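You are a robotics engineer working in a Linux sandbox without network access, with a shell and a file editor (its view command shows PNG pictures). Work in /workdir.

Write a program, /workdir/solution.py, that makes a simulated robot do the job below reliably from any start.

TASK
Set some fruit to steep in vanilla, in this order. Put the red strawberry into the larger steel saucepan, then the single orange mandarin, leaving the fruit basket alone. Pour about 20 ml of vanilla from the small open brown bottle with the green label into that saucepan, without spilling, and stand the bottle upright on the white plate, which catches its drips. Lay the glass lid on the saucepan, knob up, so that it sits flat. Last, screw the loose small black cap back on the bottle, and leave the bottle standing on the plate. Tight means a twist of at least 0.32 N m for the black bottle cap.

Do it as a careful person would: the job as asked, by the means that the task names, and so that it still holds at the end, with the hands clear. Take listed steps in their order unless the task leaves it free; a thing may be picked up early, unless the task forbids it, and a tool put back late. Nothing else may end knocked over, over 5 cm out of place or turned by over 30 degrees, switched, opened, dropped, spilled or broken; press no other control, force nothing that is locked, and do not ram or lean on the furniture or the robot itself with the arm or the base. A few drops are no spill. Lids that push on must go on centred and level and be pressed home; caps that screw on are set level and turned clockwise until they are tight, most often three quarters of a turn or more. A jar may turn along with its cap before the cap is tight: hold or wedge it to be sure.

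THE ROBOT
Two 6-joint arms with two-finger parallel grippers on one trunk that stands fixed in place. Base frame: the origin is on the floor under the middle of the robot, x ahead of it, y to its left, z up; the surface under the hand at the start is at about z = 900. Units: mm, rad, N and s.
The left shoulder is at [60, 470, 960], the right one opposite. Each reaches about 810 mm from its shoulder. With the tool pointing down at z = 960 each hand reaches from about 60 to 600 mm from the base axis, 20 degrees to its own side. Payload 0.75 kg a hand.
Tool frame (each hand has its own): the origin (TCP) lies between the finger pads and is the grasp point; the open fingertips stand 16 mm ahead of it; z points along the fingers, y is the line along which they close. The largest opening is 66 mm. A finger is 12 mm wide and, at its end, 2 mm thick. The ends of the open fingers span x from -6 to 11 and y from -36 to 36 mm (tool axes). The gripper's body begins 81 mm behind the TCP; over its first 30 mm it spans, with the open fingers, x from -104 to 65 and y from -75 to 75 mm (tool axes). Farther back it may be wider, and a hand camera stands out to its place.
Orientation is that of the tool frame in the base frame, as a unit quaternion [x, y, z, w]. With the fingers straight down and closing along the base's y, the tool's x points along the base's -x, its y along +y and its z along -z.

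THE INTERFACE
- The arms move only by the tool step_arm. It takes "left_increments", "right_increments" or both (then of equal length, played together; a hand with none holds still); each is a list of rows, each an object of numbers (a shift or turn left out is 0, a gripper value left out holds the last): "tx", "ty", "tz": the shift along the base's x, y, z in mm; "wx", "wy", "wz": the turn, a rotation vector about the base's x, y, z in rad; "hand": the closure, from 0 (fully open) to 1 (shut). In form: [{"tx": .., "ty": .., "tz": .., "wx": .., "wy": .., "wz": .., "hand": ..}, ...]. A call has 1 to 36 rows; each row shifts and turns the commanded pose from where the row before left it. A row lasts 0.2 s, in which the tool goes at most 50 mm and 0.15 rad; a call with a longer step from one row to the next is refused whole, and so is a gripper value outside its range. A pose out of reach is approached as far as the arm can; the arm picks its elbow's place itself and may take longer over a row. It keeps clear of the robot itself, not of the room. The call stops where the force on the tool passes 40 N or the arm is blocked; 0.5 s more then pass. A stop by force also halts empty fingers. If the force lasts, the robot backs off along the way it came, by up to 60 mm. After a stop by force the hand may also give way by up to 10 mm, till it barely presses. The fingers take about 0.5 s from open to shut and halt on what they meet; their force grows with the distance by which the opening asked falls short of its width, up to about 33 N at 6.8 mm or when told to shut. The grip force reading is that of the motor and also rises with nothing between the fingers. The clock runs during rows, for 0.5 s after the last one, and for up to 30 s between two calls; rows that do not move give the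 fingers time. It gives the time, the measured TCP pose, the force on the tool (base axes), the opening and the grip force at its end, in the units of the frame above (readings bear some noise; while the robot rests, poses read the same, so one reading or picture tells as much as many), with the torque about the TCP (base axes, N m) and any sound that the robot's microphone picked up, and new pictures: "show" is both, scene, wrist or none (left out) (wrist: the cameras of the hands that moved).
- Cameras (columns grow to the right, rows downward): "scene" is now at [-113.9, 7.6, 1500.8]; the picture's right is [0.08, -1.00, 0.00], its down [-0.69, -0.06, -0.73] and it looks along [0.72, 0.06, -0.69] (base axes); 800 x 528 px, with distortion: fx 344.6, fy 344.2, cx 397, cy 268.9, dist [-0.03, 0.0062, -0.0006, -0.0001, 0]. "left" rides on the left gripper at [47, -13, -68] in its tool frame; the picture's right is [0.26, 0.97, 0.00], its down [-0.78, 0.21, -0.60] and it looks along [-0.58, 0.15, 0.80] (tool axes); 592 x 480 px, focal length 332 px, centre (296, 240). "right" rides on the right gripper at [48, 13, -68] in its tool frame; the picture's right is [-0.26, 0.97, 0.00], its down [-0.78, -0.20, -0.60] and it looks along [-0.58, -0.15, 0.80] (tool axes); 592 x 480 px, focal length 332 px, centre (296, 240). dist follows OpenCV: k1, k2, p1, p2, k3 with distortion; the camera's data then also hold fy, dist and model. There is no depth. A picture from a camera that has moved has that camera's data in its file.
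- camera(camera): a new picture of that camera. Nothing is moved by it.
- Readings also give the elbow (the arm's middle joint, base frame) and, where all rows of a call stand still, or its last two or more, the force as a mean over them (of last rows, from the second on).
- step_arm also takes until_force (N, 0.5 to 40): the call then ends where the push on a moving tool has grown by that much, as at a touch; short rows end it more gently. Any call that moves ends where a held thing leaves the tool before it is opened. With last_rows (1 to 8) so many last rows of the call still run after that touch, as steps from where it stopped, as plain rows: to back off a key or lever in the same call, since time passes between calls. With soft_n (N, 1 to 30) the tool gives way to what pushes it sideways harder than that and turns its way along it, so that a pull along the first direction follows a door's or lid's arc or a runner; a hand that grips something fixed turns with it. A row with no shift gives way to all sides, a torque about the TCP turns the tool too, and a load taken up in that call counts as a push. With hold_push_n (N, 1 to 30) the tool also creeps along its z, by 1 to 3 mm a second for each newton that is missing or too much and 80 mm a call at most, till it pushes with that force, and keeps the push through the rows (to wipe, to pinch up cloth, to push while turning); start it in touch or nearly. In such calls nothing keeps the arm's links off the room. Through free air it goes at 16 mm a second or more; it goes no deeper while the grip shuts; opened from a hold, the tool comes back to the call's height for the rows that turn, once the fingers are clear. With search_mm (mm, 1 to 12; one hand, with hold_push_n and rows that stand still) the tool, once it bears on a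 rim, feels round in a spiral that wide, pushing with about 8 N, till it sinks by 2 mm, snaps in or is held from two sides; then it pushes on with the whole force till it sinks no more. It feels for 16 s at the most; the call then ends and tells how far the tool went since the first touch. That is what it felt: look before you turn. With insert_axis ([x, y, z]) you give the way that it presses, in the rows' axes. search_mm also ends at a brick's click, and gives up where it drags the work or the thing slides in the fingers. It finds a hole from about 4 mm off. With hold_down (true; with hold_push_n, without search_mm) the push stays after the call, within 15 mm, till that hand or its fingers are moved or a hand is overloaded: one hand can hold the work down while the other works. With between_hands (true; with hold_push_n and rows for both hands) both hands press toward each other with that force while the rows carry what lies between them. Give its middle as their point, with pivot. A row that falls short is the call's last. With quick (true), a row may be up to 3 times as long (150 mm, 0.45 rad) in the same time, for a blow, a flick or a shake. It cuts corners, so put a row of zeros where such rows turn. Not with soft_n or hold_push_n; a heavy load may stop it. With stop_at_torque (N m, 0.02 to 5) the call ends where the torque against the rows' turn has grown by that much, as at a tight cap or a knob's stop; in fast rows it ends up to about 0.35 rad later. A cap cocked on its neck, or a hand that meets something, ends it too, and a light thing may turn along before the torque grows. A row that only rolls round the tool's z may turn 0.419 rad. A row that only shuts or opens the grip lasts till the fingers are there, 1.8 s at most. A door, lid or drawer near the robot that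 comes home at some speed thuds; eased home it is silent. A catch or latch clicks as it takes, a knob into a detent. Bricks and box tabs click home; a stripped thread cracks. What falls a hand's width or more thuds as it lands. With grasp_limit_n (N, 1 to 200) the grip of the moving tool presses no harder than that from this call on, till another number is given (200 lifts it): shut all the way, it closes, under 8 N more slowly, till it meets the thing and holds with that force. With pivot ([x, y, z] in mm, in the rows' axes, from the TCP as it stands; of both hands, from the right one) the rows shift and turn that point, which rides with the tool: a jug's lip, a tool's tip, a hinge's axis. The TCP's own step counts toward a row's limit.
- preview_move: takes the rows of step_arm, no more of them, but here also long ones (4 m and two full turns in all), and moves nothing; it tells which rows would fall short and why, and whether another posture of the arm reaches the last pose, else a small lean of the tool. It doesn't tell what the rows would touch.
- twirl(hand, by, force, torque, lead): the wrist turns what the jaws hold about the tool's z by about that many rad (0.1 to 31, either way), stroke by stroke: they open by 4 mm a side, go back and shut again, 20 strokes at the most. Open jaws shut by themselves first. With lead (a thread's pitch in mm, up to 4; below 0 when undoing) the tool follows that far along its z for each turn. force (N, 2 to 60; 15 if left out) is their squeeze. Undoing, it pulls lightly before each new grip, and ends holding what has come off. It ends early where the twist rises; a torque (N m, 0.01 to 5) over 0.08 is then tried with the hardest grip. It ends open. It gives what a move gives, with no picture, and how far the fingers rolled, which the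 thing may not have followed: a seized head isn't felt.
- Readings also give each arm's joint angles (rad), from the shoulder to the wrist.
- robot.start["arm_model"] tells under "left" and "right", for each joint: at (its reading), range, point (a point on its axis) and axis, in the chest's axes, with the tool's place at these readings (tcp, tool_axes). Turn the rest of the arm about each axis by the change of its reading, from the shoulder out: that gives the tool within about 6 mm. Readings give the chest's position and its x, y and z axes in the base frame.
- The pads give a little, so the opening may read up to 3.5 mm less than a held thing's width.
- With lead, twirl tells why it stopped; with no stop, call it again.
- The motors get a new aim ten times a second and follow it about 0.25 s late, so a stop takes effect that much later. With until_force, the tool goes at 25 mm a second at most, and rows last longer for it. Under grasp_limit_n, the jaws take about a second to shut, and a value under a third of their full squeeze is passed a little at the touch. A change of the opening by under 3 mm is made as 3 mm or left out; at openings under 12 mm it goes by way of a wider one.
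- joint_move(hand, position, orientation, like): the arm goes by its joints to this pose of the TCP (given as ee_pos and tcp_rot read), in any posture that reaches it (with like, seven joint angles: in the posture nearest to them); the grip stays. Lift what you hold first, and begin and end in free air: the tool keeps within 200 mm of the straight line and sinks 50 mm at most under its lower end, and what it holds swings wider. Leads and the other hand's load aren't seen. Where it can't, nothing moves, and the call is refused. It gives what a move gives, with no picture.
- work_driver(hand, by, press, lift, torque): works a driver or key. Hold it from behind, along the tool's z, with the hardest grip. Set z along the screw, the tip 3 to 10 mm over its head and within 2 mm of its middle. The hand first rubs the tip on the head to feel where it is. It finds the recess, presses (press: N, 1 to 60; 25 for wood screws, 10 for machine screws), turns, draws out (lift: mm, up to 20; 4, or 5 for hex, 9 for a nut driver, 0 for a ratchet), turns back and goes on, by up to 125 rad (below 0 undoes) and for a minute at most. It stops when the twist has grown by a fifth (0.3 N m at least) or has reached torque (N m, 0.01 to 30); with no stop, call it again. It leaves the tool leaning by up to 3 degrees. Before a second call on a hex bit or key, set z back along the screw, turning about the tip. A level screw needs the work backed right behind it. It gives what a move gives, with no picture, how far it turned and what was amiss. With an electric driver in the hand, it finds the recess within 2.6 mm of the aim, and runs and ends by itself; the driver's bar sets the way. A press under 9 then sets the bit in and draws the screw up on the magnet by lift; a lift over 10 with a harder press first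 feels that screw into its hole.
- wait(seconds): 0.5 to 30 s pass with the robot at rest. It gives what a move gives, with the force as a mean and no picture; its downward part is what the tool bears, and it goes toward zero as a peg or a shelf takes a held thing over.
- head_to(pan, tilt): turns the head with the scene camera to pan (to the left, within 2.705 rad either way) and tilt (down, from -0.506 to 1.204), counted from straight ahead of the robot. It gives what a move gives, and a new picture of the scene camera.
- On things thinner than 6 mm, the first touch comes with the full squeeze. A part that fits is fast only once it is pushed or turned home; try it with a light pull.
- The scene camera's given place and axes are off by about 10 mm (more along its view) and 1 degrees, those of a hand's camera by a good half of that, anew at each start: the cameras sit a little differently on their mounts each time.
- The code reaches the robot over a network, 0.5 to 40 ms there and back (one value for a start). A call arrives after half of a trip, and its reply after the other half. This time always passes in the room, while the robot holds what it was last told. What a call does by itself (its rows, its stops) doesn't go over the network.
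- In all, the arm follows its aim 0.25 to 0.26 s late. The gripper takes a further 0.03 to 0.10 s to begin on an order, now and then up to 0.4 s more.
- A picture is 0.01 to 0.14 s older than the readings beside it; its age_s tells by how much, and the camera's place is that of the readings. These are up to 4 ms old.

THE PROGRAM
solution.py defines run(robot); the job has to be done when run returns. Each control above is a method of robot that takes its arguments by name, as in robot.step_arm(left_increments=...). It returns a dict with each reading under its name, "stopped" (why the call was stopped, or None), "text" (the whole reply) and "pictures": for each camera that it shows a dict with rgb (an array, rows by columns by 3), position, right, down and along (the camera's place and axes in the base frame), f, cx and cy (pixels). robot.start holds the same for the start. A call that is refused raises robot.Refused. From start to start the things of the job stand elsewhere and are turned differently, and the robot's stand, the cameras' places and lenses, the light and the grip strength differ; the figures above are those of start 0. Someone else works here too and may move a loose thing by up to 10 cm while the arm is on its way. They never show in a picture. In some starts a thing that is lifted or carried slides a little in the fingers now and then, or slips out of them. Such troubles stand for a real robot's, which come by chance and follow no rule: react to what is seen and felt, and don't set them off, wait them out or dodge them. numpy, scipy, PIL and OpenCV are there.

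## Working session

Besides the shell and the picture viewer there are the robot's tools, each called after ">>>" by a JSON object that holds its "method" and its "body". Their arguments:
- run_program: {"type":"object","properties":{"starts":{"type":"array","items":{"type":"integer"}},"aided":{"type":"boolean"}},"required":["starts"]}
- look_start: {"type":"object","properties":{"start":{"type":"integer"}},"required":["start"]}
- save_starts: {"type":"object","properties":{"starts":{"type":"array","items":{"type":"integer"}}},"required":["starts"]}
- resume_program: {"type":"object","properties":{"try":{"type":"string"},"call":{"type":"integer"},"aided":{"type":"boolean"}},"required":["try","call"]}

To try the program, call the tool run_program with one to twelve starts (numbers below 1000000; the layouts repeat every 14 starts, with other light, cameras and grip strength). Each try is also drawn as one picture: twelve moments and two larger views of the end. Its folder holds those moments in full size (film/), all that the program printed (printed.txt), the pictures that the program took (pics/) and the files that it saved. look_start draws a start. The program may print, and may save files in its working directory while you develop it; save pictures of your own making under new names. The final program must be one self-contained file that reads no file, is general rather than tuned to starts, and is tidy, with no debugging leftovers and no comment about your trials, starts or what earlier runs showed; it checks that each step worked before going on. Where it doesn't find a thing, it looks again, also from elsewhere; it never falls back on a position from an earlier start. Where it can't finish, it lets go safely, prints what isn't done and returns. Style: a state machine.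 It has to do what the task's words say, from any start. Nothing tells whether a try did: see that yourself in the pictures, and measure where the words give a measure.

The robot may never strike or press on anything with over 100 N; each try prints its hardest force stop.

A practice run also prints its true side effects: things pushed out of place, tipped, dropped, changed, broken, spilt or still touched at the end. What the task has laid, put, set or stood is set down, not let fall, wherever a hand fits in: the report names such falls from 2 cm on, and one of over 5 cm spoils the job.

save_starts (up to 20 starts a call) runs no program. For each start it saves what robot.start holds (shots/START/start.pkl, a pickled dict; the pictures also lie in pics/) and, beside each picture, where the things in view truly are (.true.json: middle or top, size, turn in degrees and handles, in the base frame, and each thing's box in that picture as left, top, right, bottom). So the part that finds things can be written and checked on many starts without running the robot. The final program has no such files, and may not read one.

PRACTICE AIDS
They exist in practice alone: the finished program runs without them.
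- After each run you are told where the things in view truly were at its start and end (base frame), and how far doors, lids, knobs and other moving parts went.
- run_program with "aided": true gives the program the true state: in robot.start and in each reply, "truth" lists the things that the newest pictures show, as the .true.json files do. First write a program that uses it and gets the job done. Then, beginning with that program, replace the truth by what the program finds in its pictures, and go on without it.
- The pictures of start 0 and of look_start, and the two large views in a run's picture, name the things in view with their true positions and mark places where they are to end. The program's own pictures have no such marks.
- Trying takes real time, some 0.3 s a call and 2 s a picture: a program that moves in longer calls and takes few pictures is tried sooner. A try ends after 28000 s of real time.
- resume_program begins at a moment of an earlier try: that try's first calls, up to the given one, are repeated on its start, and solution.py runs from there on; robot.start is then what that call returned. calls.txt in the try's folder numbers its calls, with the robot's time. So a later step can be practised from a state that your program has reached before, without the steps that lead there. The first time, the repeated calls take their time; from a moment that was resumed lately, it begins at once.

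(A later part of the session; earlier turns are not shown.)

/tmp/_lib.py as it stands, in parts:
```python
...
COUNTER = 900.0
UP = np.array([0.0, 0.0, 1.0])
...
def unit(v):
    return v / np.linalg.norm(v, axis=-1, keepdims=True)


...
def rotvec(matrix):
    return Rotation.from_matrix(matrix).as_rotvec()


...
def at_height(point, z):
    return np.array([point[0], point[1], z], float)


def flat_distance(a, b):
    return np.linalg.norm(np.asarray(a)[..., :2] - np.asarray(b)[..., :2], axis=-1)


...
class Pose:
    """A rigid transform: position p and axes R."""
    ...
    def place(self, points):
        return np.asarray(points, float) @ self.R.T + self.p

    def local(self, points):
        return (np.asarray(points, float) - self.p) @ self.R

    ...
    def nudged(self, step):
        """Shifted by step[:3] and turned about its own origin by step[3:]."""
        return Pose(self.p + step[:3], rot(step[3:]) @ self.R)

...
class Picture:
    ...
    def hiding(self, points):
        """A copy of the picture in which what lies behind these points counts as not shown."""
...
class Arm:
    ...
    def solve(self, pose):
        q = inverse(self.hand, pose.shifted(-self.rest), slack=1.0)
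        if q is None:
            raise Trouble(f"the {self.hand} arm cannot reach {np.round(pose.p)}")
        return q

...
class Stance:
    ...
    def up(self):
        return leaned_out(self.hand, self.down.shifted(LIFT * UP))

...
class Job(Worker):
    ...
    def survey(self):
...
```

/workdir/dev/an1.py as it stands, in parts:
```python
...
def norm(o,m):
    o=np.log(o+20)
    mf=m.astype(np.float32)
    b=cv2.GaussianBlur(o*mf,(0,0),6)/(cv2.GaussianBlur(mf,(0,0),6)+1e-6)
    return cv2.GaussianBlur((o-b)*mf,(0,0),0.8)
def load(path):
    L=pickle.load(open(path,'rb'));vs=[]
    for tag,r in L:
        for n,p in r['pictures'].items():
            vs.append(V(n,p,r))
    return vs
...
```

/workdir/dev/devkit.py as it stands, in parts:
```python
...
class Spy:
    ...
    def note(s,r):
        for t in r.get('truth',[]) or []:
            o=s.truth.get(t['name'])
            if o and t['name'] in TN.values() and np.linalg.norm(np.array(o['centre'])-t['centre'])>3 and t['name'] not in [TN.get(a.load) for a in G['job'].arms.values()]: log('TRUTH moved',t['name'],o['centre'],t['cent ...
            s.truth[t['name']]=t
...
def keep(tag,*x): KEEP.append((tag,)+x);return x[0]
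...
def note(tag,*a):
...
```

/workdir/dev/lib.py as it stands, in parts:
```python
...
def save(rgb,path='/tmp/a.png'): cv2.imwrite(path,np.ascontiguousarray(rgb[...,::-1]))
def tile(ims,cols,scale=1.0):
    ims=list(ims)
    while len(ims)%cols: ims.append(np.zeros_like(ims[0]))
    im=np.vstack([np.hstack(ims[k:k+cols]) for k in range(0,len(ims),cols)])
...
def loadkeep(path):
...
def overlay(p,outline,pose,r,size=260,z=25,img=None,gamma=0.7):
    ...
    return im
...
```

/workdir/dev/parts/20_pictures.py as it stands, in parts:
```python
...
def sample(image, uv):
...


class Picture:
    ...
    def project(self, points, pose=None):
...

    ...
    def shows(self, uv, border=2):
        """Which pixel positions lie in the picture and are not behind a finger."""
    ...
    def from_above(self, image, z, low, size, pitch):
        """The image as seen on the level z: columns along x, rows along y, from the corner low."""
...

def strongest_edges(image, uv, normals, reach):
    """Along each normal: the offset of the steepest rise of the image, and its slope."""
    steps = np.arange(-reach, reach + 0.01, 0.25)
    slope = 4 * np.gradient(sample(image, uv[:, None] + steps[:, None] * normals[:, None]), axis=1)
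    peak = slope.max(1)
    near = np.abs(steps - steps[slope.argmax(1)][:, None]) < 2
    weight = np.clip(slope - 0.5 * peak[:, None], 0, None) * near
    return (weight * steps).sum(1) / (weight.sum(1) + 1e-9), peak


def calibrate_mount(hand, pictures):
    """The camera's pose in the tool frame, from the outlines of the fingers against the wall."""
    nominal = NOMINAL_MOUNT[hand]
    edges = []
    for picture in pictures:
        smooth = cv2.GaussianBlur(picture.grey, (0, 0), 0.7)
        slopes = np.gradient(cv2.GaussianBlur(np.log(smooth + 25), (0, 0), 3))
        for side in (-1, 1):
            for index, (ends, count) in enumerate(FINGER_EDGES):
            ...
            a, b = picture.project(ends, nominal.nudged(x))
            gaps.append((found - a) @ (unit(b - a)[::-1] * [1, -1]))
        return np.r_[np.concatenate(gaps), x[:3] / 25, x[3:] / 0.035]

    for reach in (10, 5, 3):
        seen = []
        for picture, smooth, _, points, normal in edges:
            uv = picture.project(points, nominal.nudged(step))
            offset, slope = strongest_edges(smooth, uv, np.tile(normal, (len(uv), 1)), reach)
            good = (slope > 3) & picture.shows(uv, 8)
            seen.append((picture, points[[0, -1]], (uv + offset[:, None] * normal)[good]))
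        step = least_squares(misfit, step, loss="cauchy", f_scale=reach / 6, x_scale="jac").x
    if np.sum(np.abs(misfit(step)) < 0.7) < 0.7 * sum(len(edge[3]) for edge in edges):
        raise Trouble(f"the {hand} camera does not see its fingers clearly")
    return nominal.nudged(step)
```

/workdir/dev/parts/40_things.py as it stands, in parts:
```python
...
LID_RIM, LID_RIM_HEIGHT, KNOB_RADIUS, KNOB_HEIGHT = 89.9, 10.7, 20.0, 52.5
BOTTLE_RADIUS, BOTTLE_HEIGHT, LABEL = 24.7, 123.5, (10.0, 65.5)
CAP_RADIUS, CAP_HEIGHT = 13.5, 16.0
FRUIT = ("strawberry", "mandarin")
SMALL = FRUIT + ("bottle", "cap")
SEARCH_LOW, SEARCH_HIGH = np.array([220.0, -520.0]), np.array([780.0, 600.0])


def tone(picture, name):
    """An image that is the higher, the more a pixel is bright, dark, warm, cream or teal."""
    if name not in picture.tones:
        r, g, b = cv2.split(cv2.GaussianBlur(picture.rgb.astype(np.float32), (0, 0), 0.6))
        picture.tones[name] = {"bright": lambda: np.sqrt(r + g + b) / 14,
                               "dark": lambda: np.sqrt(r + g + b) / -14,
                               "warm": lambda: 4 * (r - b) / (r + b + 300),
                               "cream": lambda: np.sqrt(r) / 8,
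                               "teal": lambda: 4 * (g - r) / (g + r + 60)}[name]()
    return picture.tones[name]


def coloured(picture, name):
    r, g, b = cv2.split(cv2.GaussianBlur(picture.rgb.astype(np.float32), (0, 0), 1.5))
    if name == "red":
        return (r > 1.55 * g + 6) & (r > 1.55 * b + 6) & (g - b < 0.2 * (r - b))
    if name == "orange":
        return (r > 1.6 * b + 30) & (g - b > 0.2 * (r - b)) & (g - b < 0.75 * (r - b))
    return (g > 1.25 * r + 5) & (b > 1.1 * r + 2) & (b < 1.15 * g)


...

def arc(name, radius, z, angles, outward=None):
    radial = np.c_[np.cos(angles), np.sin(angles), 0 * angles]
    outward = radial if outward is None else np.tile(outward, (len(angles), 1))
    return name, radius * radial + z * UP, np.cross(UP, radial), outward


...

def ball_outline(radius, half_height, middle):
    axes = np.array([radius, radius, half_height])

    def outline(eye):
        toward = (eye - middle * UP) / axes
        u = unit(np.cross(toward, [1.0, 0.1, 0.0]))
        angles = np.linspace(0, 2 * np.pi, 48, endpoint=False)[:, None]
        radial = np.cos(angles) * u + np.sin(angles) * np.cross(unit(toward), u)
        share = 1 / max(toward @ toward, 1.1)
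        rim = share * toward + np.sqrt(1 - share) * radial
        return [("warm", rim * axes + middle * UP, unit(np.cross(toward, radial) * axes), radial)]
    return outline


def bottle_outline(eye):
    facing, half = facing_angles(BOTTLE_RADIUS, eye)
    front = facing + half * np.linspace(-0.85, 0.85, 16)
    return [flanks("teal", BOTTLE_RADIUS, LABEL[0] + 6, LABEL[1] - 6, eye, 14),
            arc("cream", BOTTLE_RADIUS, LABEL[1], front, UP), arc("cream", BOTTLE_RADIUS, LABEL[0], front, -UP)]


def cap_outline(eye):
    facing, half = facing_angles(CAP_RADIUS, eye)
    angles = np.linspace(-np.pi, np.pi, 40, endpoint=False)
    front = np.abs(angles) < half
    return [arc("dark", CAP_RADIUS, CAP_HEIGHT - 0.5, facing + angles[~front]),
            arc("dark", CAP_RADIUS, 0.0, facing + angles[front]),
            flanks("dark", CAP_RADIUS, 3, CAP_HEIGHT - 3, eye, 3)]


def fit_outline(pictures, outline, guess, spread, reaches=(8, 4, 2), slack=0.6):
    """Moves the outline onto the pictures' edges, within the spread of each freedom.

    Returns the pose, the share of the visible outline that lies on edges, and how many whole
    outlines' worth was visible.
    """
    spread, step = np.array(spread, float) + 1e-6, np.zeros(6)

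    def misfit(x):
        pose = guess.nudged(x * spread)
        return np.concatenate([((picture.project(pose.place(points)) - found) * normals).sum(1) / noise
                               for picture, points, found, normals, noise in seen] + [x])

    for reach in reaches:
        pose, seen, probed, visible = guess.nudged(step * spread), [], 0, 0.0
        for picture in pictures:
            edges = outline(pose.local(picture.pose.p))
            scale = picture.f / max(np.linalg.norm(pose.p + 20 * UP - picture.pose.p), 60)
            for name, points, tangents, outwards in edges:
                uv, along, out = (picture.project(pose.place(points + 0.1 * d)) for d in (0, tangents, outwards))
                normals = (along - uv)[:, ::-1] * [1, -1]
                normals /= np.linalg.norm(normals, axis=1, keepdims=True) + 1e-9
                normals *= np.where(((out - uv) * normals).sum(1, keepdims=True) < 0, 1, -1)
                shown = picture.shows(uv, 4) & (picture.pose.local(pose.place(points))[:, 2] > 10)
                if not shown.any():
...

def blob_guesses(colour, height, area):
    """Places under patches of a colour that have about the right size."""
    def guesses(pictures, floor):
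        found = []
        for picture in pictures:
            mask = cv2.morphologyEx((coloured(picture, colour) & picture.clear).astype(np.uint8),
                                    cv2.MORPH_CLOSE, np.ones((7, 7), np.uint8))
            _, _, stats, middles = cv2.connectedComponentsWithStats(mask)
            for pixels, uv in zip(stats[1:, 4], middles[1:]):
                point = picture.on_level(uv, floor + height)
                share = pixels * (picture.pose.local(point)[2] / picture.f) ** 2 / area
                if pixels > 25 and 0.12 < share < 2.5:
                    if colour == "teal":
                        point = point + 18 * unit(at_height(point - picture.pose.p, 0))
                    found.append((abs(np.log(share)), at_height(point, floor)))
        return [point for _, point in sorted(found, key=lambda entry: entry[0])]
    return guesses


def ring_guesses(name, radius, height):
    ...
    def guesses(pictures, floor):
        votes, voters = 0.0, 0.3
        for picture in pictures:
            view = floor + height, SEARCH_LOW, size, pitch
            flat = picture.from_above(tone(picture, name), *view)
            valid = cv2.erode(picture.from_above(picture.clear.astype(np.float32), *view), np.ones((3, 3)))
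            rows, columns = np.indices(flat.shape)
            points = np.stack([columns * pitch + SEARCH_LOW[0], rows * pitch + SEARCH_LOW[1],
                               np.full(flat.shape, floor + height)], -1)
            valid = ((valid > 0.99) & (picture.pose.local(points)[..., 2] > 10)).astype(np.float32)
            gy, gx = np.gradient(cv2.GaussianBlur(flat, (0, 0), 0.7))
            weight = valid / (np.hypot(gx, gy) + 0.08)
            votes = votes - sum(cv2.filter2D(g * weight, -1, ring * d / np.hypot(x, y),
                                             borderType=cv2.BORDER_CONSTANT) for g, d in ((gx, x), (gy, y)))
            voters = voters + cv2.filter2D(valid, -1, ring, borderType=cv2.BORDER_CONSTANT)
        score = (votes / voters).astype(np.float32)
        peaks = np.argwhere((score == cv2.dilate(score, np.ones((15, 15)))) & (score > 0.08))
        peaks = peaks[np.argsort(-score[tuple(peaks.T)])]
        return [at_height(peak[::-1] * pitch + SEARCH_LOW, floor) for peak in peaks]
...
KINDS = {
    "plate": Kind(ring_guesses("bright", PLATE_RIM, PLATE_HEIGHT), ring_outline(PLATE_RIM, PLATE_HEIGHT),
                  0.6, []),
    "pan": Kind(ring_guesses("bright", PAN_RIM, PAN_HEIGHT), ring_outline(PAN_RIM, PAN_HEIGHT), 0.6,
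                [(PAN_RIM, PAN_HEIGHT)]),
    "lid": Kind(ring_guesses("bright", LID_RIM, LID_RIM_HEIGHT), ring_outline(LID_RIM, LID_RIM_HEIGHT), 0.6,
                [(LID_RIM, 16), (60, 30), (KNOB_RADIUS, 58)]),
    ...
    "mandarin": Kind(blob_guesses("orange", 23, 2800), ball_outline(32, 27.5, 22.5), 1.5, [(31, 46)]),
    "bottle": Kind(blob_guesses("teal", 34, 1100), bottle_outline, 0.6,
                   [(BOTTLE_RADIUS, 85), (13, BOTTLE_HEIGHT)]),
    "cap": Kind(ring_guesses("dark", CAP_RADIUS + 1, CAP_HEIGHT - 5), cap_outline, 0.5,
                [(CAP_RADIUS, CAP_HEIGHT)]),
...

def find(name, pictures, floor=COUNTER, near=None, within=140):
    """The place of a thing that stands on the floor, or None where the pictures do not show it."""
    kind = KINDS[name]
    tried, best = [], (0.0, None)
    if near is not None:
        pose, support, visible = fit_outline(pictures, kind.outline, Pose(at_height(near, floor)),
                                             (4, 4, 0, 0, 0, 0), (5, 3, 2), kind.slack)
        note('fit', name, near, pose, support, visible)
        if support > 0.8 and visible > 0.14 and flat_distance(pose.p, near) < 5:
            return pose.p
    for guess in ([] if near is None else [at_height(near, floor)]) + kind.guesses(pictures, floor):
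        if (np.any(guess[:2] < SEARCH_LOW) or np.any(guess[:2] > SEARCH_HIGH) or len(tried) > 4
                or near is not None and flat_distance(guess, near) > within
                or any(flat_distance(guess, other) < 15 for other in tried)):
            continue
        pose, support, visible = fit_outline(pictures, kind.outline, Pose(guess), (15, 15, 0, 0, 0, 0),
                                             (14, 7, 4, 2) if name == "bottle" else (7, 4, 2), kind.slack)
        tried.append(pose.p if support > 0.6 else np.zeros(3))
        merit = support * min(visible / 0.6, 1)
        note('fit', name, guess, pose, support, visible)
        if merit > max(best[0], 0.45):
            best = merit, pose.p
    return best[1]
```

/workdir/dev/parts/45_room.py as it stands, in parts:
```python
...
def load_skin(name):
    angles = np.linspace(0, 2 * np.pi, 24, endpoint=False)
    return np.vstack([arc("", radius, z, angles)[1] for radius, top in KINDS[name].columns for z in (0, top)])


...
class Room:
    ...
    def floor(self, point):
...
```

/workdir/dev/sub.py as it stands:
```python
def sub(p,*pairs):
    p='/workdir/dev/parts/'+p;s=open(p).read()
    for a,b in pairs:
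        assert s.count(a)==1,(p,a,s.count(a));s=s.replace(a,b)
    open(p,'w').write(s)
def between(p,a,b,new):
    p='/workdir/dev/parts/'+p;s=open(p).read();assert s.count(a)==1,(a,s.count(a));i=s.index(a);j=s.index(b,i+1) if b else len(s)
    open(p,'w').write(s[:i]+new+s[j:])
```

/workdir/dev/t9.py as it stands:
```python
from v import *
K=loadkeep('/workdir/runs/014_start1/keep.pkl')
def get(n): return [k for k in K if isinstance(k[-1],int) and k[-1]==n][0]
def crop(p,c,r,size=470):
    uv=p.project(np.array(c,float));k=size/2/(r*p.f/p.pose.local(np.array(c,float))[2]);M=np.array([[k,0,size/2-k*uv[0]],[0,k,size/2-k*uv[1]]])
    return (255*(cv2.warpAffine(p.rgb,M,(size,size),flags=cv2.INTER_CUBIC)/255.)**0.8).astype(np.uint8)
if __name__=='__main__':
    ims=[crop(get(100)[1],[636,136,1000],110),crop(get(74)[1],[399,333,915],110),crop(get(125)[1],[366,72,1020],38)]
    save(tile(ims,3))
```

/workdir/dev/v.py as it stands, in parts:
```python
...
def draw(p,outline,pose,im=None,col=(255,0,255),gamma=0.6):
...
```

View /tmp/a.png

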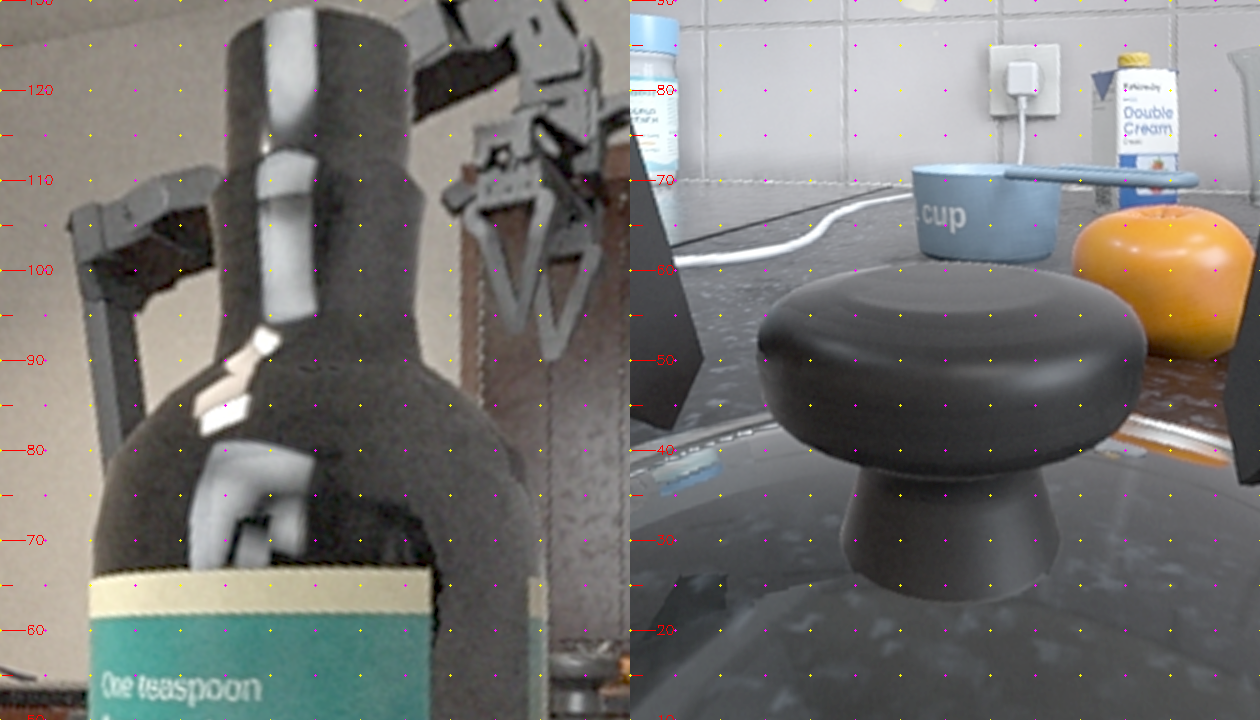

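```bash
cd /workdir/dev; cp -r parts /tmp/parts_v1; python - <<'E'
from sub import *
between('20_pictures.py','def strongest_edges(','def calibrate_mount(','''def slopes_across(channels, uv, normals, steps):
    """How steeply the image rises along each normal; of several channels, how steeply it changes."""
    along = normals[:, None, None, ::-1] * [1, -1] * np.array([-1.5, 0, 1.5])[:, None]
    probes = (uv[:, None] + steps[:, None] * normals[:, None])[:, :, None] + along
    slopes = np.array([np.gradient(sample(image, probes).mean(2), steps, axis=1) for image in channels])
    return slopes[0] if len(channels) == 1 else np.sqrt((slopes**2).mean(0))


def strongest_edges(channels, uv, normals, reach):
    """Along each normal: the offset of the steepest slope, and that slope."""
    steps = np.arange(-reach, reach + 0.01, 0.25)
    slope = slopes_across(channels, uv, normals, steps)
    peak = slope.max(1)
    near = np.abs(steps - steps[slope.argmax(1)][:, None]) < 2
    weight = np.clip(slope - 0.5 * peak[:, None], 0, None) * near
    return (weight * steps).sum(1) / (weight.sum(1) + 1e-9), peak


''')
sub('20_pictures.py',('strongest_edges(smooth, uv,','strongest_edges([smooth], uv,'))
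between('40_things.py','def tone(','def coloured(','''def tone(picture, name):
    """Channels that are the higher, the more a pixel is bright, dark or warm; or all three colours."""
    if name not in picture.tones:
        r, g, b = cv2.split(cv2.GaussianBlur(picture.rgb.astype(np.float32), (0, 0), 0.6))
        picture.tones[name] = {"bright": lambda: [np.sqrt(r + g + b) / 14],
                               "dark": lambda: [np.sqrt(r + g + b) / -14],
                               "warm": lambda: [4 * (r - b) / (r + b + 300)],
                               "any": lambda: [np.sqrt(channel) / 8 for channel in (r, g, b)]}[name]()
    return picture.tones[name]


''')
between('40_things.py','def arc(','def ball_outline(','''def radials(angles):
    return np.c_[np.cos(angles), np.sin(angles), 0 * angles]


def arc(name, radius, z, angles, outward=None):
    radial = radials(angles)
    outward = radial if outward is None else np.tile(outward, (len(angles), 1))
    return name, radius * radial + z * UP, np.cross(UP, radial), outward


def silhouette(name, profile, eye, spacing):
    """The edge, as seen from the eye, of a turned body with these corners (radius, z) from below up."""
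    radius, z = np.transpose(profile)
    dr, dz = np.diff(radius), np.diff(z)
    facing, distance = np.arctan2(eye[1], eye[0]), np.hypot(eye[0], eye[1])
    halves = np.arccos(np.clip((dz * radius[:-1] + dr * (eye[2] - z[:-1])) / (dz * distance + 1e-9), -1, 1))
    normals = unit(np.c_[dz, -dr])
    rows = []    # angle, radius, z, the tangent's radial, round and upward parts, the normal's two

    def shares(length):
        count = int(length / spacing + 0.5)
        return (np.arange(count) + 0.5) / max(count, 1)
    for k, half in enumerate(halves):
        if 0 < half < np.pi:
            rows += [(half, radius[k] + s * dr[k], z[k] + s * dz[k], dr[k], 0, dz[k], *normals[k])
                     for s in shares(np.hypot(dr[k], dz[k]))]
        if k:
            turn = halves[k - 1] - half
            rows += [(half + s * turn, radius[k], z[k], 0, 1, 0, *(normals[k] + normals[k - 1]))
                     for s in shares(abs(turn) * radius[k])]
    rows = np.tile(np.reshape(rows, (-1, 8)), (2, 1))
    radial = radials(facing + rows[:, 0] * np.repeat([1, -1], len(rows) // 2))
    points = rows[:, 1:2] * radial + rows[:, 2:3] * UP
    tangents = unit(rows[:, 3:4] * radial + rows[:, 4:5] * np.cross(UP, radial) + rows[:, 5:6] * UP)
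    levels = np.arange(z[0] + 0.5, z[-1], 2)
    share = (levels - points[:, 2:]) / (eye[2] - points[:, 2:] + 1e-6)
    passing = np.linalg.norm(points[:, None, :2] + share[..., None] * (eye - points)[:, None, :2], axis=2)
    free = np.all(passing > np.interp(levels, z, radius) - 0.4, 1)
    return name, points[free], tangents[free], (rows[:, 6:7] * radial + rows[:, 7:8] * UP)[free]


FULL_CIRCLE = np.linspace(0, 2 * np.pi, 120, endpoint=False)


def ring_outline(radius, z):
    return lambda eye: [arc("bright", radius, z, FULL_CIRCLE)]


def lid_outline(eye):
    """From above its steel ring, from close by its knob."""
    edges = []
    if eye[2] > 110:
        edges += [arc("bright", LID_RIM, LID_RIM_HEIGHT, FULL_CIRCLE), arc("any", *LID_GLASS, FULL_CIRCLE[::2])]
    if np.linalg.norm(eye) < 330 or not edges:
        edges.append(silhouette("any", KNOB_PROFILE, eye, 3))
    return edges


''')
between('40_things.py','def bottle_outline(','def blob_guesses(','''def bottle_outline(eye):
    half = np.arccos(min(BOTTLE_RADIUS / (np.hypot(eye[0], eye[1]) + 1e-6), 1))
    front = np.arctan2(eye[1], eye[0]) + half * np.linspace(-0.85, 0.85, int(10 * half))
    edges = [silhouette("any", BOTTLE_PROFILE, eye, 4),
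             arc("bright", BOTTLE_RADIUS, LABEL[1], front, UP), arc("bright", BOTTLE_RADIUS, LABEL[0], front, -UP)]
    if half < 1.3 and eye[2] > BOTTLE_HEIGHT + 40:
        edges += [arc("any", radius, BOTTLE_HEIGHT, FULL_CIRCLE[::6]) for radius in MOUTH]
    return edges


def cap_outline(eye):
    return [silhouette("dark", CAP_PROFILE, eye, 2.5)]


def probes(pictures, outline, pose):
    """For each edge in view: picture, tone, points, pixels, normals and pixels per mm; and how many
    whole outlines' worth that is."""
    found, visible = [], 0.0
    for picture in pictures:
        edges = outline(pose.local(picture.pose.p))
        for name, points, tangents, outwards in edges:
            uv, along, out = (picture.project(pose.place(points + 0.1 * d)) for d in (0, tangents, outwards))
            normals = (along - uv)[:, ::-1] * [1, -1]
            normals /= np.linalg.norm(normals, axis=1, keepdims=True) + 1e-9
            normals *= np.where(((out - uv) * normals).sum(1, keepdims=True) < 0, 1, -1)
            depth = picture.pose.local(pose.place(points))[:, 2]
            shown = picture.shows(uv, 4) & (depth > 25)
            if shown.any():
                visible += shown.sum() / sum(len(edge[1]) for edge in edges)
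                found.append((picture, name, points[shown], uv[shown], normals[shown],
                              picture.f / np.median(depth[shown])))
    return found, visible


def best_match(edges, guess, basis):
    """The step, among the likely ones, that lays the edges on the most contrast."""
    tables, slopes, pitches = [], [], []
    for picture, name, points, uv, normals, scale in edges:
        slope = np.transpose([((picture.project(guess.nudged(0.01 * column).place(points)) - uv) * normals).sum(1)
                              for column in basis.T]) * 100
        pitch = max(np.linalg.norm(slope, axis=1).max() / 20, 0.5)
        table = np.maximum(slopes_across(tone(picture, name), uv, normals, pitch * np.arange(-60, 61)), 0)
        table = (table / (table + 0.05)).astype(np.float32)
        tables.append(cv2.GaussianBlur(table, (13, 1), 1.6) - cv2.blur(table, (31, 1)))
        slopes.append(slope / pitch)
    table, slope = np.vstack(tables), np.vstack(slopes)
    _, strengths, directions = np.linalg.svd(slope, full_matrices=False)
    ranges = [np.linspace(-2.5, 2.5, 2 * int(1.2 * strength / np.sqrt(len(slope))) + 1) * (strength**2 > len(slope))
              for strength in strengths[:3]]
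    steps = np.stack(np.meshgrid(*ranges), -1).reshape(-1, len(ranges)) @ directions[:3]
    steps = steps[(steps**2).sum(1) < 8]
    columns = np.clip(np.round(steps @ slope.T).astype(int) + 60, 0, 120)
    return steps[np.argmax(table[np.arange(len(table)), columns].mean(1) - 0.003 * (steps**2).sum(1))]


def fit_outline(pictures, outline, guess, basis, slack=0.5):
    """Moves an outline onto the pictures' edges. The basis' columns are its likely shifts and turns.

    Returns the pose, the share of the visible outline that lies on edges, and how many whole
    outlines' worth was visible.
    """
    def misfit(x):
        pose = guess.nudged(basis @ x)
        return np.concatenate([((picture.project(pose.place(points)) - found) * normals).sum(1) / noise
                               for picture, points, found, normals, noise in seen] + [x])

    edges, visible = probes(pictures, outline, guess)
    if sum(len(edge[2]) for edge in edges) < 10:
        return guess, 0.0, visible
    step = best_match(edges, guess, basis)
    for reach in (2.5, 2.0):
        edges, visible = probes(pictures, outline, guess.nudged(basis @ step))
        seen = []
        for picture, name, points, uv, normals, scale in edges:
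            offset, slope = strongest_edges(tone(picture, name), uv, normals, max(2 * reach * slack * scale, reach))
            good = slope > 0.035
            seen.append((picture, points[good], (uv + offset[:, None] * normals)[good], normals[good],
                         np.hypot(0.5, scale * slack)))
        if sum(len(edge[1]) for edge in seen) < 10:
            return guess, 0.0, visible
        step = least_squares(misfit, step, loss="cauchy", max_nfev=8).x
    fitting = np.sum(np.abs(misfit(step)[:-len(step)]) < 1.1)
    return guess.nudged(basis @ step), fitting / sum(len(edge[2]) for edge in edges), visible


def sliding(spread):
    """The basis of a thing that may stand elsewhere on its floor."""
    return spread * np.eye(6)[:, :2]


''')
sub('40_things.py',('picture.from_above(tone(picture, name), *view)','picture.from_above(tone(picture, name)[0], *view)'),
('CAP_RADIUS, CAP_HEIGHT = 13.5, 16.0\n','''CAP_RADIUS, CAP_HEIGHT = 13.5, 16.0
LID_GLASS, MOUTH = (80.0, 12.0), (7.8, 10.2)
KNOB_PROFILE = ((0, 31), (12, 31), (9.5, 42), (12, 44.5), (19, 45.5), (20.5, 49), (20.3, 52.5), (18, 56), (12, 57.5), (0, 57.5))
BOTTLE_PROFILE = ((0, 0), (22.5, 0), (24.7, 3), (24.7, 68), (23.6, 75), (21.4, 80.5), (17, 86.5), (11.3, 91), (10.7, 95),
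                  (11.5, 107), (10.2, 111), (10.2, 123.5), (0, 123.5))
CAP_PROFILE = ((0, 0), (13.5, 0), (13.5, 14.8), (12.3, 16), (0, 16))
'''),
('ring_outline(LID_RIM, LID_RIM_HEIGHT), 0.6,','lid_outline, 0.5,'),('bottle_outline, 0.6','bottle_outline, 0.5'),('cap_outline, 0.5','cap_outline, 0.4'))
between('40_things.py','def find(',None,'''def find(name, pictures, floor=COUNTER, near=None, within=140):
    """The place of a thing that stands on the floor, or None where the pictures do not show it."""
    kind = KINDS[name]
    tried, best = [], (0.45, None)

    def guesses():
        if near is not None:
            yield at_height(near, floor)
        yield from kind.guesses(pictures, floor)
    for guess in guesses():
        if (np.any(guess[:2] < SEARCH_LOW) or np.any(guess[:2] > SEARCH_HIGH)
                or near is not None and flat_distance(guess, near) > within
                or any(flat_distance(guess, other) < 10 for other in tried)):
            continue
        pose, support, visible = fit_outline(pictures, kind.outline, Pose(guess), sliding(6), kind.slack)
        note("fit", name, guess, pose, support, visible)
        if support > 0.75 and visible > 0.14 and near is not None and flat_distance(pose.p, near) < 5:
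            return pose.p
        tried.append(pose.p if support > 0.6 else np.zeros(3))
        best = max(best, (support * min(visible / 0.6, 1), pose.p), key=lambda option: option[0])
        if len(tried) > 4:
            break
    return best[1]


''')
sub('45_room.py',('''    angles = np.linspace(0, 2 * np.pi, 24, endpoint=False)
    return np.vstack([arc("", radius, z, angles)[1] for radius, top in KINDS[name].columns for z in (0, top)])''',
'''    return np.vstack([radius * radials(FULL_CIRCLE[::5]) + z * UP
                      for radius, top in KINDS[name].columns for z in (0, top)])'''))
E
cat t5.py; cat > t11.py <<'E'
from t9 import *
K0=loadkeep('/workdir/runs/014_start0/keep.pkl')
g0=lambda n:[k for k in K0 if isinstance(k[-1],int) and k[-1]==n][0]
ims=[]
B=np.diag([4,4,3,.015,.015,0.001])
for k,n,pl in ((g0(52),'bottle',(429.2,-211.2,900)),(get(72),'bottle',(388.3,36.8,906)),(get(116),'bottle',(388.3,36.8,906)),(get(119),'bottle',(388.3,36.8,906)),(get(125),'bottle',(366,72,906)),(get(127),'bottle',(366,72,906)),(get(81),'lid',(399,333,900)),(get(100),'lid',(639,135,990)),(get(74),'lid',(399,333,900))):
    p=k[1];t=time.time()
    if k[0]=='over': p=k[1]
    pose,s,v=fit_outline([p],KINDS[n].outline,Pose(pl),B,KINDS[n].slack);print(k[-1],n,pose.p,np.degrees(rotvec(pose.R)),'%.2f %.2f %.2fs'%(s,v,time.time()-t));ims.append(draw(p,KINDS[n].outline,pose))
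save(tile(ims,3,0.8))
E
python t11.py
```

```text
from lib import *
import lib,sys
A=pickle.load(open('/tmp/survey.pkl','rb'))
TN={'pan':'saucepan','plate':'side plate','lid':'saucepan lid','strawberry':'strawberry','mandarin':'mandarin','bottle':'vanilla extract bottle','cap':'black bottle cap'}
lib.DEBUG=len(sys.argv)>1
for s,d in A.items():
    if len(sys.argv)>1 and str(s) not in sys.argv[1:]: continue
    for p in d['P']: p.tones={}
    out=[];E={}
    t0=time.time()
    for n in TN:
        t=d['truth'][TN[n]];c=np.array(t['centre'])
        if n=='pan': c=c-83*heading(np.radians(t['yaw']))
        f=find(n,d['P'],906 if n=='cap' else 900)
        E[n]=(c,f)
    a=np.array([E[n][0][:2] for n in ('pan','plate','lid')])@[1,1j];b=np.array([E[n][1][:2] for n in ('pan','plate','lid')])@[1,1j];k=np.vdot(a-a.mean(),b-b.mean())/np.vdot(a-a.mean(),a-a.mean())
    print(s,'%.1fs'%(time.time()-t0),' '.join('%s %s'%(n[:5],None if f is None else np.round(f[:2]@[1,1j]-((c[:2]@[1,1j]-a.mean())*k+b.mean()),1)) for n,(c,f) in E.items()))
    for p in d['P']: p.tones={}
52 bottle [ 429.59 -211.77  899.66] [-0.28  0.11 -0.  ] 0.78 0.71 0.04s
72 bottle [389.7   37.47 904.05] [ 0.47 -0.12 -0.  ] 0.76 0.73 0.03s
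116 bottle [389.42  37.05 908.47] [-0.41  0.66  0.  ] 0.63 0.91 0.03s
119 bottle [387.51  36.63 908.93] [-0.27  1.04  0.  ] 0.74 0.80 0.03s
125 bottle [368.22  70.33 905.3 ] [-0.37 -1.7  -0.  ] 0.50 0.99 0.04s
127 bottle [365.31  70.34 903.96] [ 0.82 -1.44  0.  ] 0.43 0.97 0.04s
81 lid [396.81 331.82 901.7 ] [-0.3  1.4  0. ] 0.83 1.00 0.02s
100 lid [642.19 133.   991.24] [-1.22 -3.96 -0.  ] 0.67 0.97 0.03s
74 lid [398.16 332.42 901.95] [ 0.43  0.65 -0.  ] 0.67 0.91 0.03s
```

View /tmp/a.png

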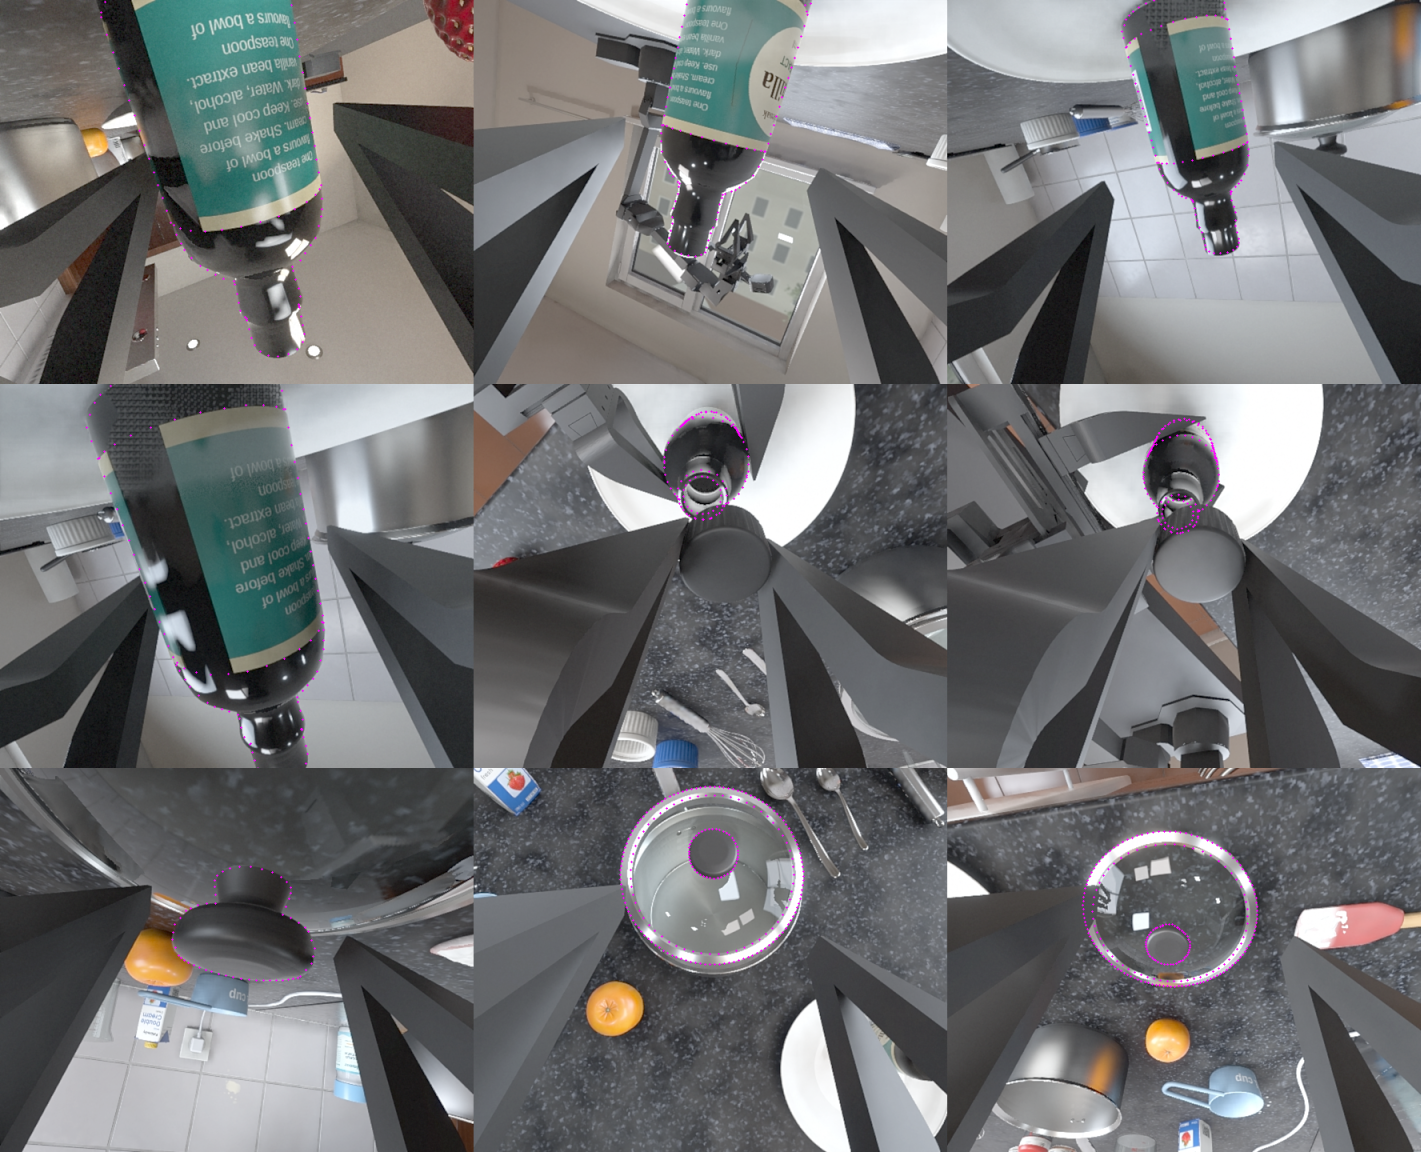

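```bash
cd /workdir/dev; cat > t12.py <<'E'
from t9 import *
import lib
A=pickle.load(open('/tmp/survey.pkl','rb'))
def ringfit(P,c,r,z,name,sign=1,sel=None):
    x=np.array([c[0],c[1],z,r]);D=radials(FULL_CIRCLE)
    for re in (4,3,2):
        obs=[]
        for p in P:
            uv=p.project(x[:3]+x[3]*D);t=unit(np.roll(uv,-1,0)-np.roll(uv,1,0));n=t[:,::-1]*[1,-1];n*=np.sign(((uv-uv.mean(0))*n).sum(1))[:,None]
            off,sl=strongest_edges(tone(p,name),uv,-sign*n,re);ok=p.shows(uv,10)&(sl>.05)&(p.pose.local(x[:3]+x[3]*D)[:,2]>30)&(np.linalg.norm(p.pose.p-x[:3])<450)
            side=D@unit(at_height(p.pose.p-x[:3],0))
            if sel: ok&=sel*side>0
            if ok.sum()>15: obs.append((p,D[ok],(uv-sign*off[:,None]*n)[ok],n[ok]))
        f=lambda y:np.concatenate([((p.project(y[:3]+y[3]*d)-q)*n).sum(1) for p,d,q,n in obs])
        x=least_squares(f,x,loss='cauchy',f_scale=.4).x
    return np.r_[x[:2]-c[:2],x[2]-900,x[3]],'%.2f'%np.median(np.abs(f(x)))
for s,d in list(A.items())[:5]:
    P=d['P']
    for p in P: p.tones={}
    c=find('lid',P);pan=find('pan',P)
    print(s,'outer',*ringfit(P,c,89.9,910.7,'bright'),'inner',*ringfit(P,c,80,912,'bright',-1),'near',*ringfit(P,c,80,912,'bright',-1,1),'pan',*ringfit(P,pan,89.2,992.7,'bright'))
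    for p in P: p.tones={}
E
python t12.py; python t5.py
```

```text
0 outer [-0.07  0.16 10.77 89.88] 0.22 inner [-0.31  0.14 10.58 78.76] 0.20 near [-0.04 -0.05  8.04 78.88] 0.51 pan [-0.02 -0.01 92.83 89.1 ] 0.20
1 outer [-0.05  0.64 10.8  90.31] 0.17 inner [-0.45  0.65 10.86 78.88] 0.13 near [-0.5   0.68 10.61 78.85] 0.18 pan [-0.08  0.17 93.02 89.6 ] 0.25
2 outer [-0.08  0.14 10.81 89.84] 0.17 inner [ 0.25  0.36  9.16 79.34] 0.23 near [ 0.11  0.37  8.54 79.2 ] 0.26 pan [-0.14  0.04 92.94 89.03] 0.25
5 outer [-0.01  0.16 10.87 89.67] 0.23 inner [-0.22  0.19 10.61 78.58] 0.14 near [ 0.02 -0.14  8.45 78.78] 0.51 pan [-0.1  -0.   92.6  88.91] 0.20
6 outer [ 0.14  0.24 10.69 89.3 ] 0.20 inner [ 0.14  0.14  9.84 78.35] 0.39 near [ 0.1   0.14  8.86 78.23] 0.42 pan [-0.15 -0.18 91.93 88.47] 0.23
0 2.6s pan (-0.1+0.1j) plate -0.1j lid (0.1+0.1j) straw (0.3-0.4j) manda (-0.5-0.3j) bottl (0.1-0.1j) cap (0.1-0.2j)
1 2.4s pan (-0.2+0j) plate (0.1-0.2j) lid (0.1+0.2j) straw (0.4-0.4j) manda (-0.6+0.4j) bottl -0.4j cap (-0.5-0.1j)
2 2.1s pan (-0.1+0.1j) plate (-0-0.1j) lid (0.1+0.1j) straw (-0.2-1j) manda (-0.5+0.3j) bottl (0.3-0j) cap (-0.1+0j)
5 2.2s pan (-0+0.1j) plate (-0.1-0.1j) lid (0.1-0j) straw (-0.5-1.3j) manda (-0.8-0.1j) bottl (0.1+0j) cap (-0-0.1j)
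6 2.2s pan (0.1+0.3j) plate (-0.3-0.1j) lid (0.2-0.2j) straw (-0.1-0.1j) manda (-0.6-0.3j) bottl (0.5+0.1j) cap (-0.2-0j)
8 2.3s pan (-0.3+0.1j) plate (0.2-0.3j) lid (0.2+0.2j) straw (-1.6-0.6j) manda (-0.5+0.1j) bottl (-0.4-0.3j) cap (-0+0.6j)
9 2.2s pan (0.1+0.1j) plate (-0.2-0j) lid (0.1-0.1j) straw (-2.2-1j) manda (-0.1-0.2j) bottl (-0.7-1j) cap (-1.1-0.4j)
13 2.3s pan (-0-0j) plate (0.1+0j) lid (-0+0j) straw (-1.1-0.8j) manda (-0.5+0.3j) bottl (-0.5+0.1j) cap (-0.7+1.1j)
```

```bash
cd /workdir/dev; sed -i 's/LID_GLASS, MOUTH = (80.0, 12.0)/LID_GLASS, MOUTH = (78.8, 10.6)/' parts/40_things.py; cat > t13.py <<'E'
from t9 import *
import lib
K0=loadkeep('/workdir/runs/014_start0/keep.pkl')
g0=lambda n:[k for k in K0 if isinstance(k[-1],int) and k[-1]==n][0]
def refine(items,profile,free,sp):
    profile=np.array(profile,float);poses=[]
    for it in range(3):
        ol=lambda eye,pr=profile,s=1.5:[silhouette('any',pr,eye,s)]
        obs=[]
        for p,pl,B in items:
            pose,s,v=fit_outline([p],ol,Pose(pl),B)
            e,_=probes([p],ol,pose);_,n,pts,uv,nor,sc=e[0];off,sl=strongest_edges(tone(p,'any'),uv,nor,max(3,sc));g=sl>0.05
            obs.append((p,pose,(uv+off[:,None]*nor)[g],nor[g],B,sc,pose.p-pl,s))
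        def f(x):
            pr=profile.copy();pr[:,0][free]+=x[:len(free)];pr[:,1][free]+=x[len(free):2*len(free)];out=[x[:2*len(free)]/1.0]
            for i,(p,pose,q,nor,B,sc,d,_) in enumerate(obs):
                y=x[2*len(free)+6*i:][:6];po=pose.nudged(B@y);uv=p.project(po.place(silhouette('any',pr,po.local(p.pose.p),0.3)[1]));j=cKDTree(uv).query(q)[1]
                out+=[((uv[j]-q)*nor).sum(1)/max(.5,sc*.3),3*(y+np.r_[d/np.diag(B)[:3],0,0,0])]
            return np.concatenate(out)
        x=least_squares(f,np.full(2*len(free)+6*len(obs),1e-2),loss='cauchy',diff_step=None,x_scale=1.,max_nfev=12,jac=lambda x:np.transpose([(f(x+.1*e)-f(x-.1*e))/.2 for e in np.eye(len(x))])).x
        profile[:,0][free]+=x[:len(free)];profile[:,1][free]+=x[len(free):2*len(free)]
        print([round(o[-1],2) for o in obs],[o[-2].round(1).tolist() for o in obs])
    print(profile.round(1).tolist())
T=np.diag([.5,.5,.5,.004,.004,1e-4]);L=np.diag([3,3,3,.015,.015,1e-4])
refine([(get(81)[1],(399.2,333.1,900),T),(get(77)[1],(399.2,333.1,900),T),(get(74)[1],(399.2,333.1,900),T),(get(100)[1],(640,133.5,990),L),(get(98)[1],(640,133.5,990),L)],KNOB_PROFILE,list(range(1,9)),1)
refine([(g0(49)[1],(429.2,-211.2,900),T),(g0(52)[1],(429.2,-211.2,900),T*2),(get(50)[1],(409.1,-124,900),T*2),(get(53)[1],(409.1,-124,900),L),(get(72)[1],(388.3,36.8,906),L),(get(116)[1],(388.3,36.8,906),L),(get(119)[1],(388.3,36.8,906),L),(get(114)[1],(388.3,36.8,906),T)],BOTTLE_PROFILE,list(range(1,12)),1)
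E
time python t13.py
```

```text
[np.float64(0.83), np.float64(0.81), np.float64(0.62), np.float64(0.88), np.float64(0.88)] [[-2.1, -1.1, 1.6], [-1.4, -1.0, 2.1], [0.1, -1.3, 1.5], [9.8, -0.6, -3.5], [-0.0, 0.3, 2.1]]
[np.float64(0.82), np.float64(0.81), np.float64(0.62), np.float64(0.88), np.float64(0.88)] [[-2.1, -1.1, 1.6], [-1.3, -1.0, 2.0], [0.1, -1.3, 1.4], [10.1, -0.7, -3.7], [0.0, 0.3, 2.1]]
[np.float64(0.82), np.float64(0.78), np.float64(0.62), np.float64(0.88), np.float64(0.86)] [[-2.1, -1.1, 1.6], [-1.3, -1.0, 2.0], [0.2, -1.3, 1.4], [10.1, -0.7, -3.8], [0.0, 0.3, 2.1]]
[[0.0, 31.0], [12.0, 31.0], [9.5, 42.0], [12.0, 44.5], [19.0, 45.5], [20.5, 49.0], [20.3, 52.5], [18.0, 56.0], [12.0, 57.5], [0.0, 57.5]]
[np.float64(0.75), np.float64(0.74), np.float64(0.68), np.float64(0.76), np.float64(0.75), np.float64(0.61), np.float64(0.86), np.float64(0.74)] [[-0.1, 0.2, -1.7], [0.3, 0.0, -1.3], [0.4, 0.8, -1.7], [-0.5, 0.0, -1.1], [1.4, 0.0, -4.0], [2.6, -0.0, 1.7], [-0.4, -0.2, 2.0], [3.9, 4.7, -4.8]]
[np.float64(0.75), np.float64(0.8), np.float64(0.78), np.float64(0.73), np.float64(0.81), np.float64(0.71), np.float64(0.9), np.float64(0.71)] [[-0.3, 1.0, -1.3], [0.2, 0.4, -1.3], [0.4, 0.4, -1.1], [-0.5, -0.2, -0.3], [1.3, -0.3, -3.6], [2.0, -0.0, 1.6], [-0.2, -0.3, 1.9], [3.9, 4.8, -5.2]]
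[np.float64(0.75), np.float64(0.82), np.float64(0.79), np.float64(0.72), np.float64(0.85), np.float64(0.73), np.float64(0.89), np.float64(0.71)] [[-0.3, 1.2, -1.1], [0.2, 0.5, -1.1], [0.3, -0.1, -1.0], [-0.5, -0.5, -0.2], [1.2, -0.6, -3.4], [2.2, -0.1, 1.7], [-0.1, -0.4, 1.9], [4.0, 4.9, -5.3]]
[[0.0, 0.0], [22.4, -0.1], [24.9, 3.1], [24.8, 68.0], [23.5, 75.0], [21.5, 80.4], [16.5, 85.9], [11.1, 90.8], [10.2, 95.1], [11.6, 107.3], [9.9, 111.0], [9.8, 123.4], [0.0, 123.5]]
real	1m29.787s
user	1m31.486s
sys	0m1.335s
```

```bash
cd /workdir/dev; cat > t13.py <<'E'
from t9 import *
items=[(get(81)[1],(399.2,333.1,900)),(get(77)[1],(399.2,333.1,900))]
pr=np.array(KNOB_PROFILE,float)
def mk(x):
    p=pr.copy();p[1:9,0]+=x[:8];p[1:9,1]+=x[8:16];p[0,1]=p[1,1];p[9,1]=p[8,1];return p
x=np.zeros(18)
for it in range(4):
    obs=[]
    for p,pl in items:
        po=Pose(pl+np.r_[x[16:],0]);e,_=probes([p],lambda eye:[silhouette('any',mk(x),eye,1.)],po);_,n,pts,uv,nor,sc=e[0];off,sl=strongest_edges(tone(p,'any'),uv,nor,1.5*sc);g=sl>.03;obs.append((p,pl,(uv+off[:,None]*nor)[g],nor[g],sc))
    def f(x):
        out=[x[:16]/1.0,x[16:]/.1]
        for p,pl,q,nor,sc in obs:
            po=Pose(pl+np.r_[x[16:],0]);uv=p.project(po.place(silhouette('any',mk(x),po.local(p.pose.p),0.25)[1]));out.append(((uv[cKDTree(uv).query(q)[1]]-q)*nor).sum(1)/(.3*sc))
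        return np.concatenate(out)
    for _ in range(3):
        J=np.transpose([(f(x+.15*e)-f(x-.15*e))/.3 for e in np.eye(18)]);r=f(x);w=1/(1+r**2/4);w[:18]=1;x=x-np.linalg.solve(J.T@(J*w[:,None]),J.T@(w*r))
    print(np.median(np.abs(f(x)[18:])),x[16:])
print(mk(x).round(1).tolist())
p=copy.copy(get(125)[1]);cap=Pose([373,76,1057]);ims=[]
B=np.diag([4,4,.5,.015,.015,1e-4])
for n in (125,127):
    k=[k for k in K if k[0]=='over'][n==127];p=k[1];print(k[2].p,k[6],p.located,p.clear.mean())
    p=p.hiding(k[3].place(np.vstack([13.8*radials(FULL_CIRCLE)+[3,0,z] for z in (1,18)])))
    pose,s,v=fit_outline([p],bottle_outline,Pose([365,71,906]),B);print(pose.p,pose.place([0,0,123.5]),np.degrees(rotvec(pose.R)),s,v)
    ims.append(overlay(p,bottle_outline,pose,32,600,95))
save(tile(ims,2))
E
time python t13.py
```

```text
0.2983204233964321 [ 0.11 -0.59]
0.3191949434297684 [ 0.03 -0.68]
0.3210798493414979 [ 0.06 -0.67]
0.3198013144322287 [ 0.05 -0.68]
[[0.0, 31.2], [11.8, 31.2], [8.8, 41.4], [12.0, 44.5], [19.1, 47.0], [19.9, 48.2], [20.8, 53.6], [19.3, 56.7], [12.3, 58.7], [0.0, 58.7]]
[374.85  72.   906.82] ([364.0, 74.0, 968.0], 0) True 0.5586219031531532
[367.79  68.86 906.03] [ 364.3    72.67 1029.42] [-1.77 -1.62 -0.  ] 0.46788990825688076 0.8650793650793651
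[374.85  72.   906.82] ([364.0, 74.0, 968.0], 0) True 0.5586219031531532
[363.97  69.   903.37] [ 364.03   70.44 1026.86] [-0.67  0.03  0.  ] 0.4368932038834951 0.7573529411764706
real	0m2.196s
user	0m2.429s
sys	0m0.130s
```

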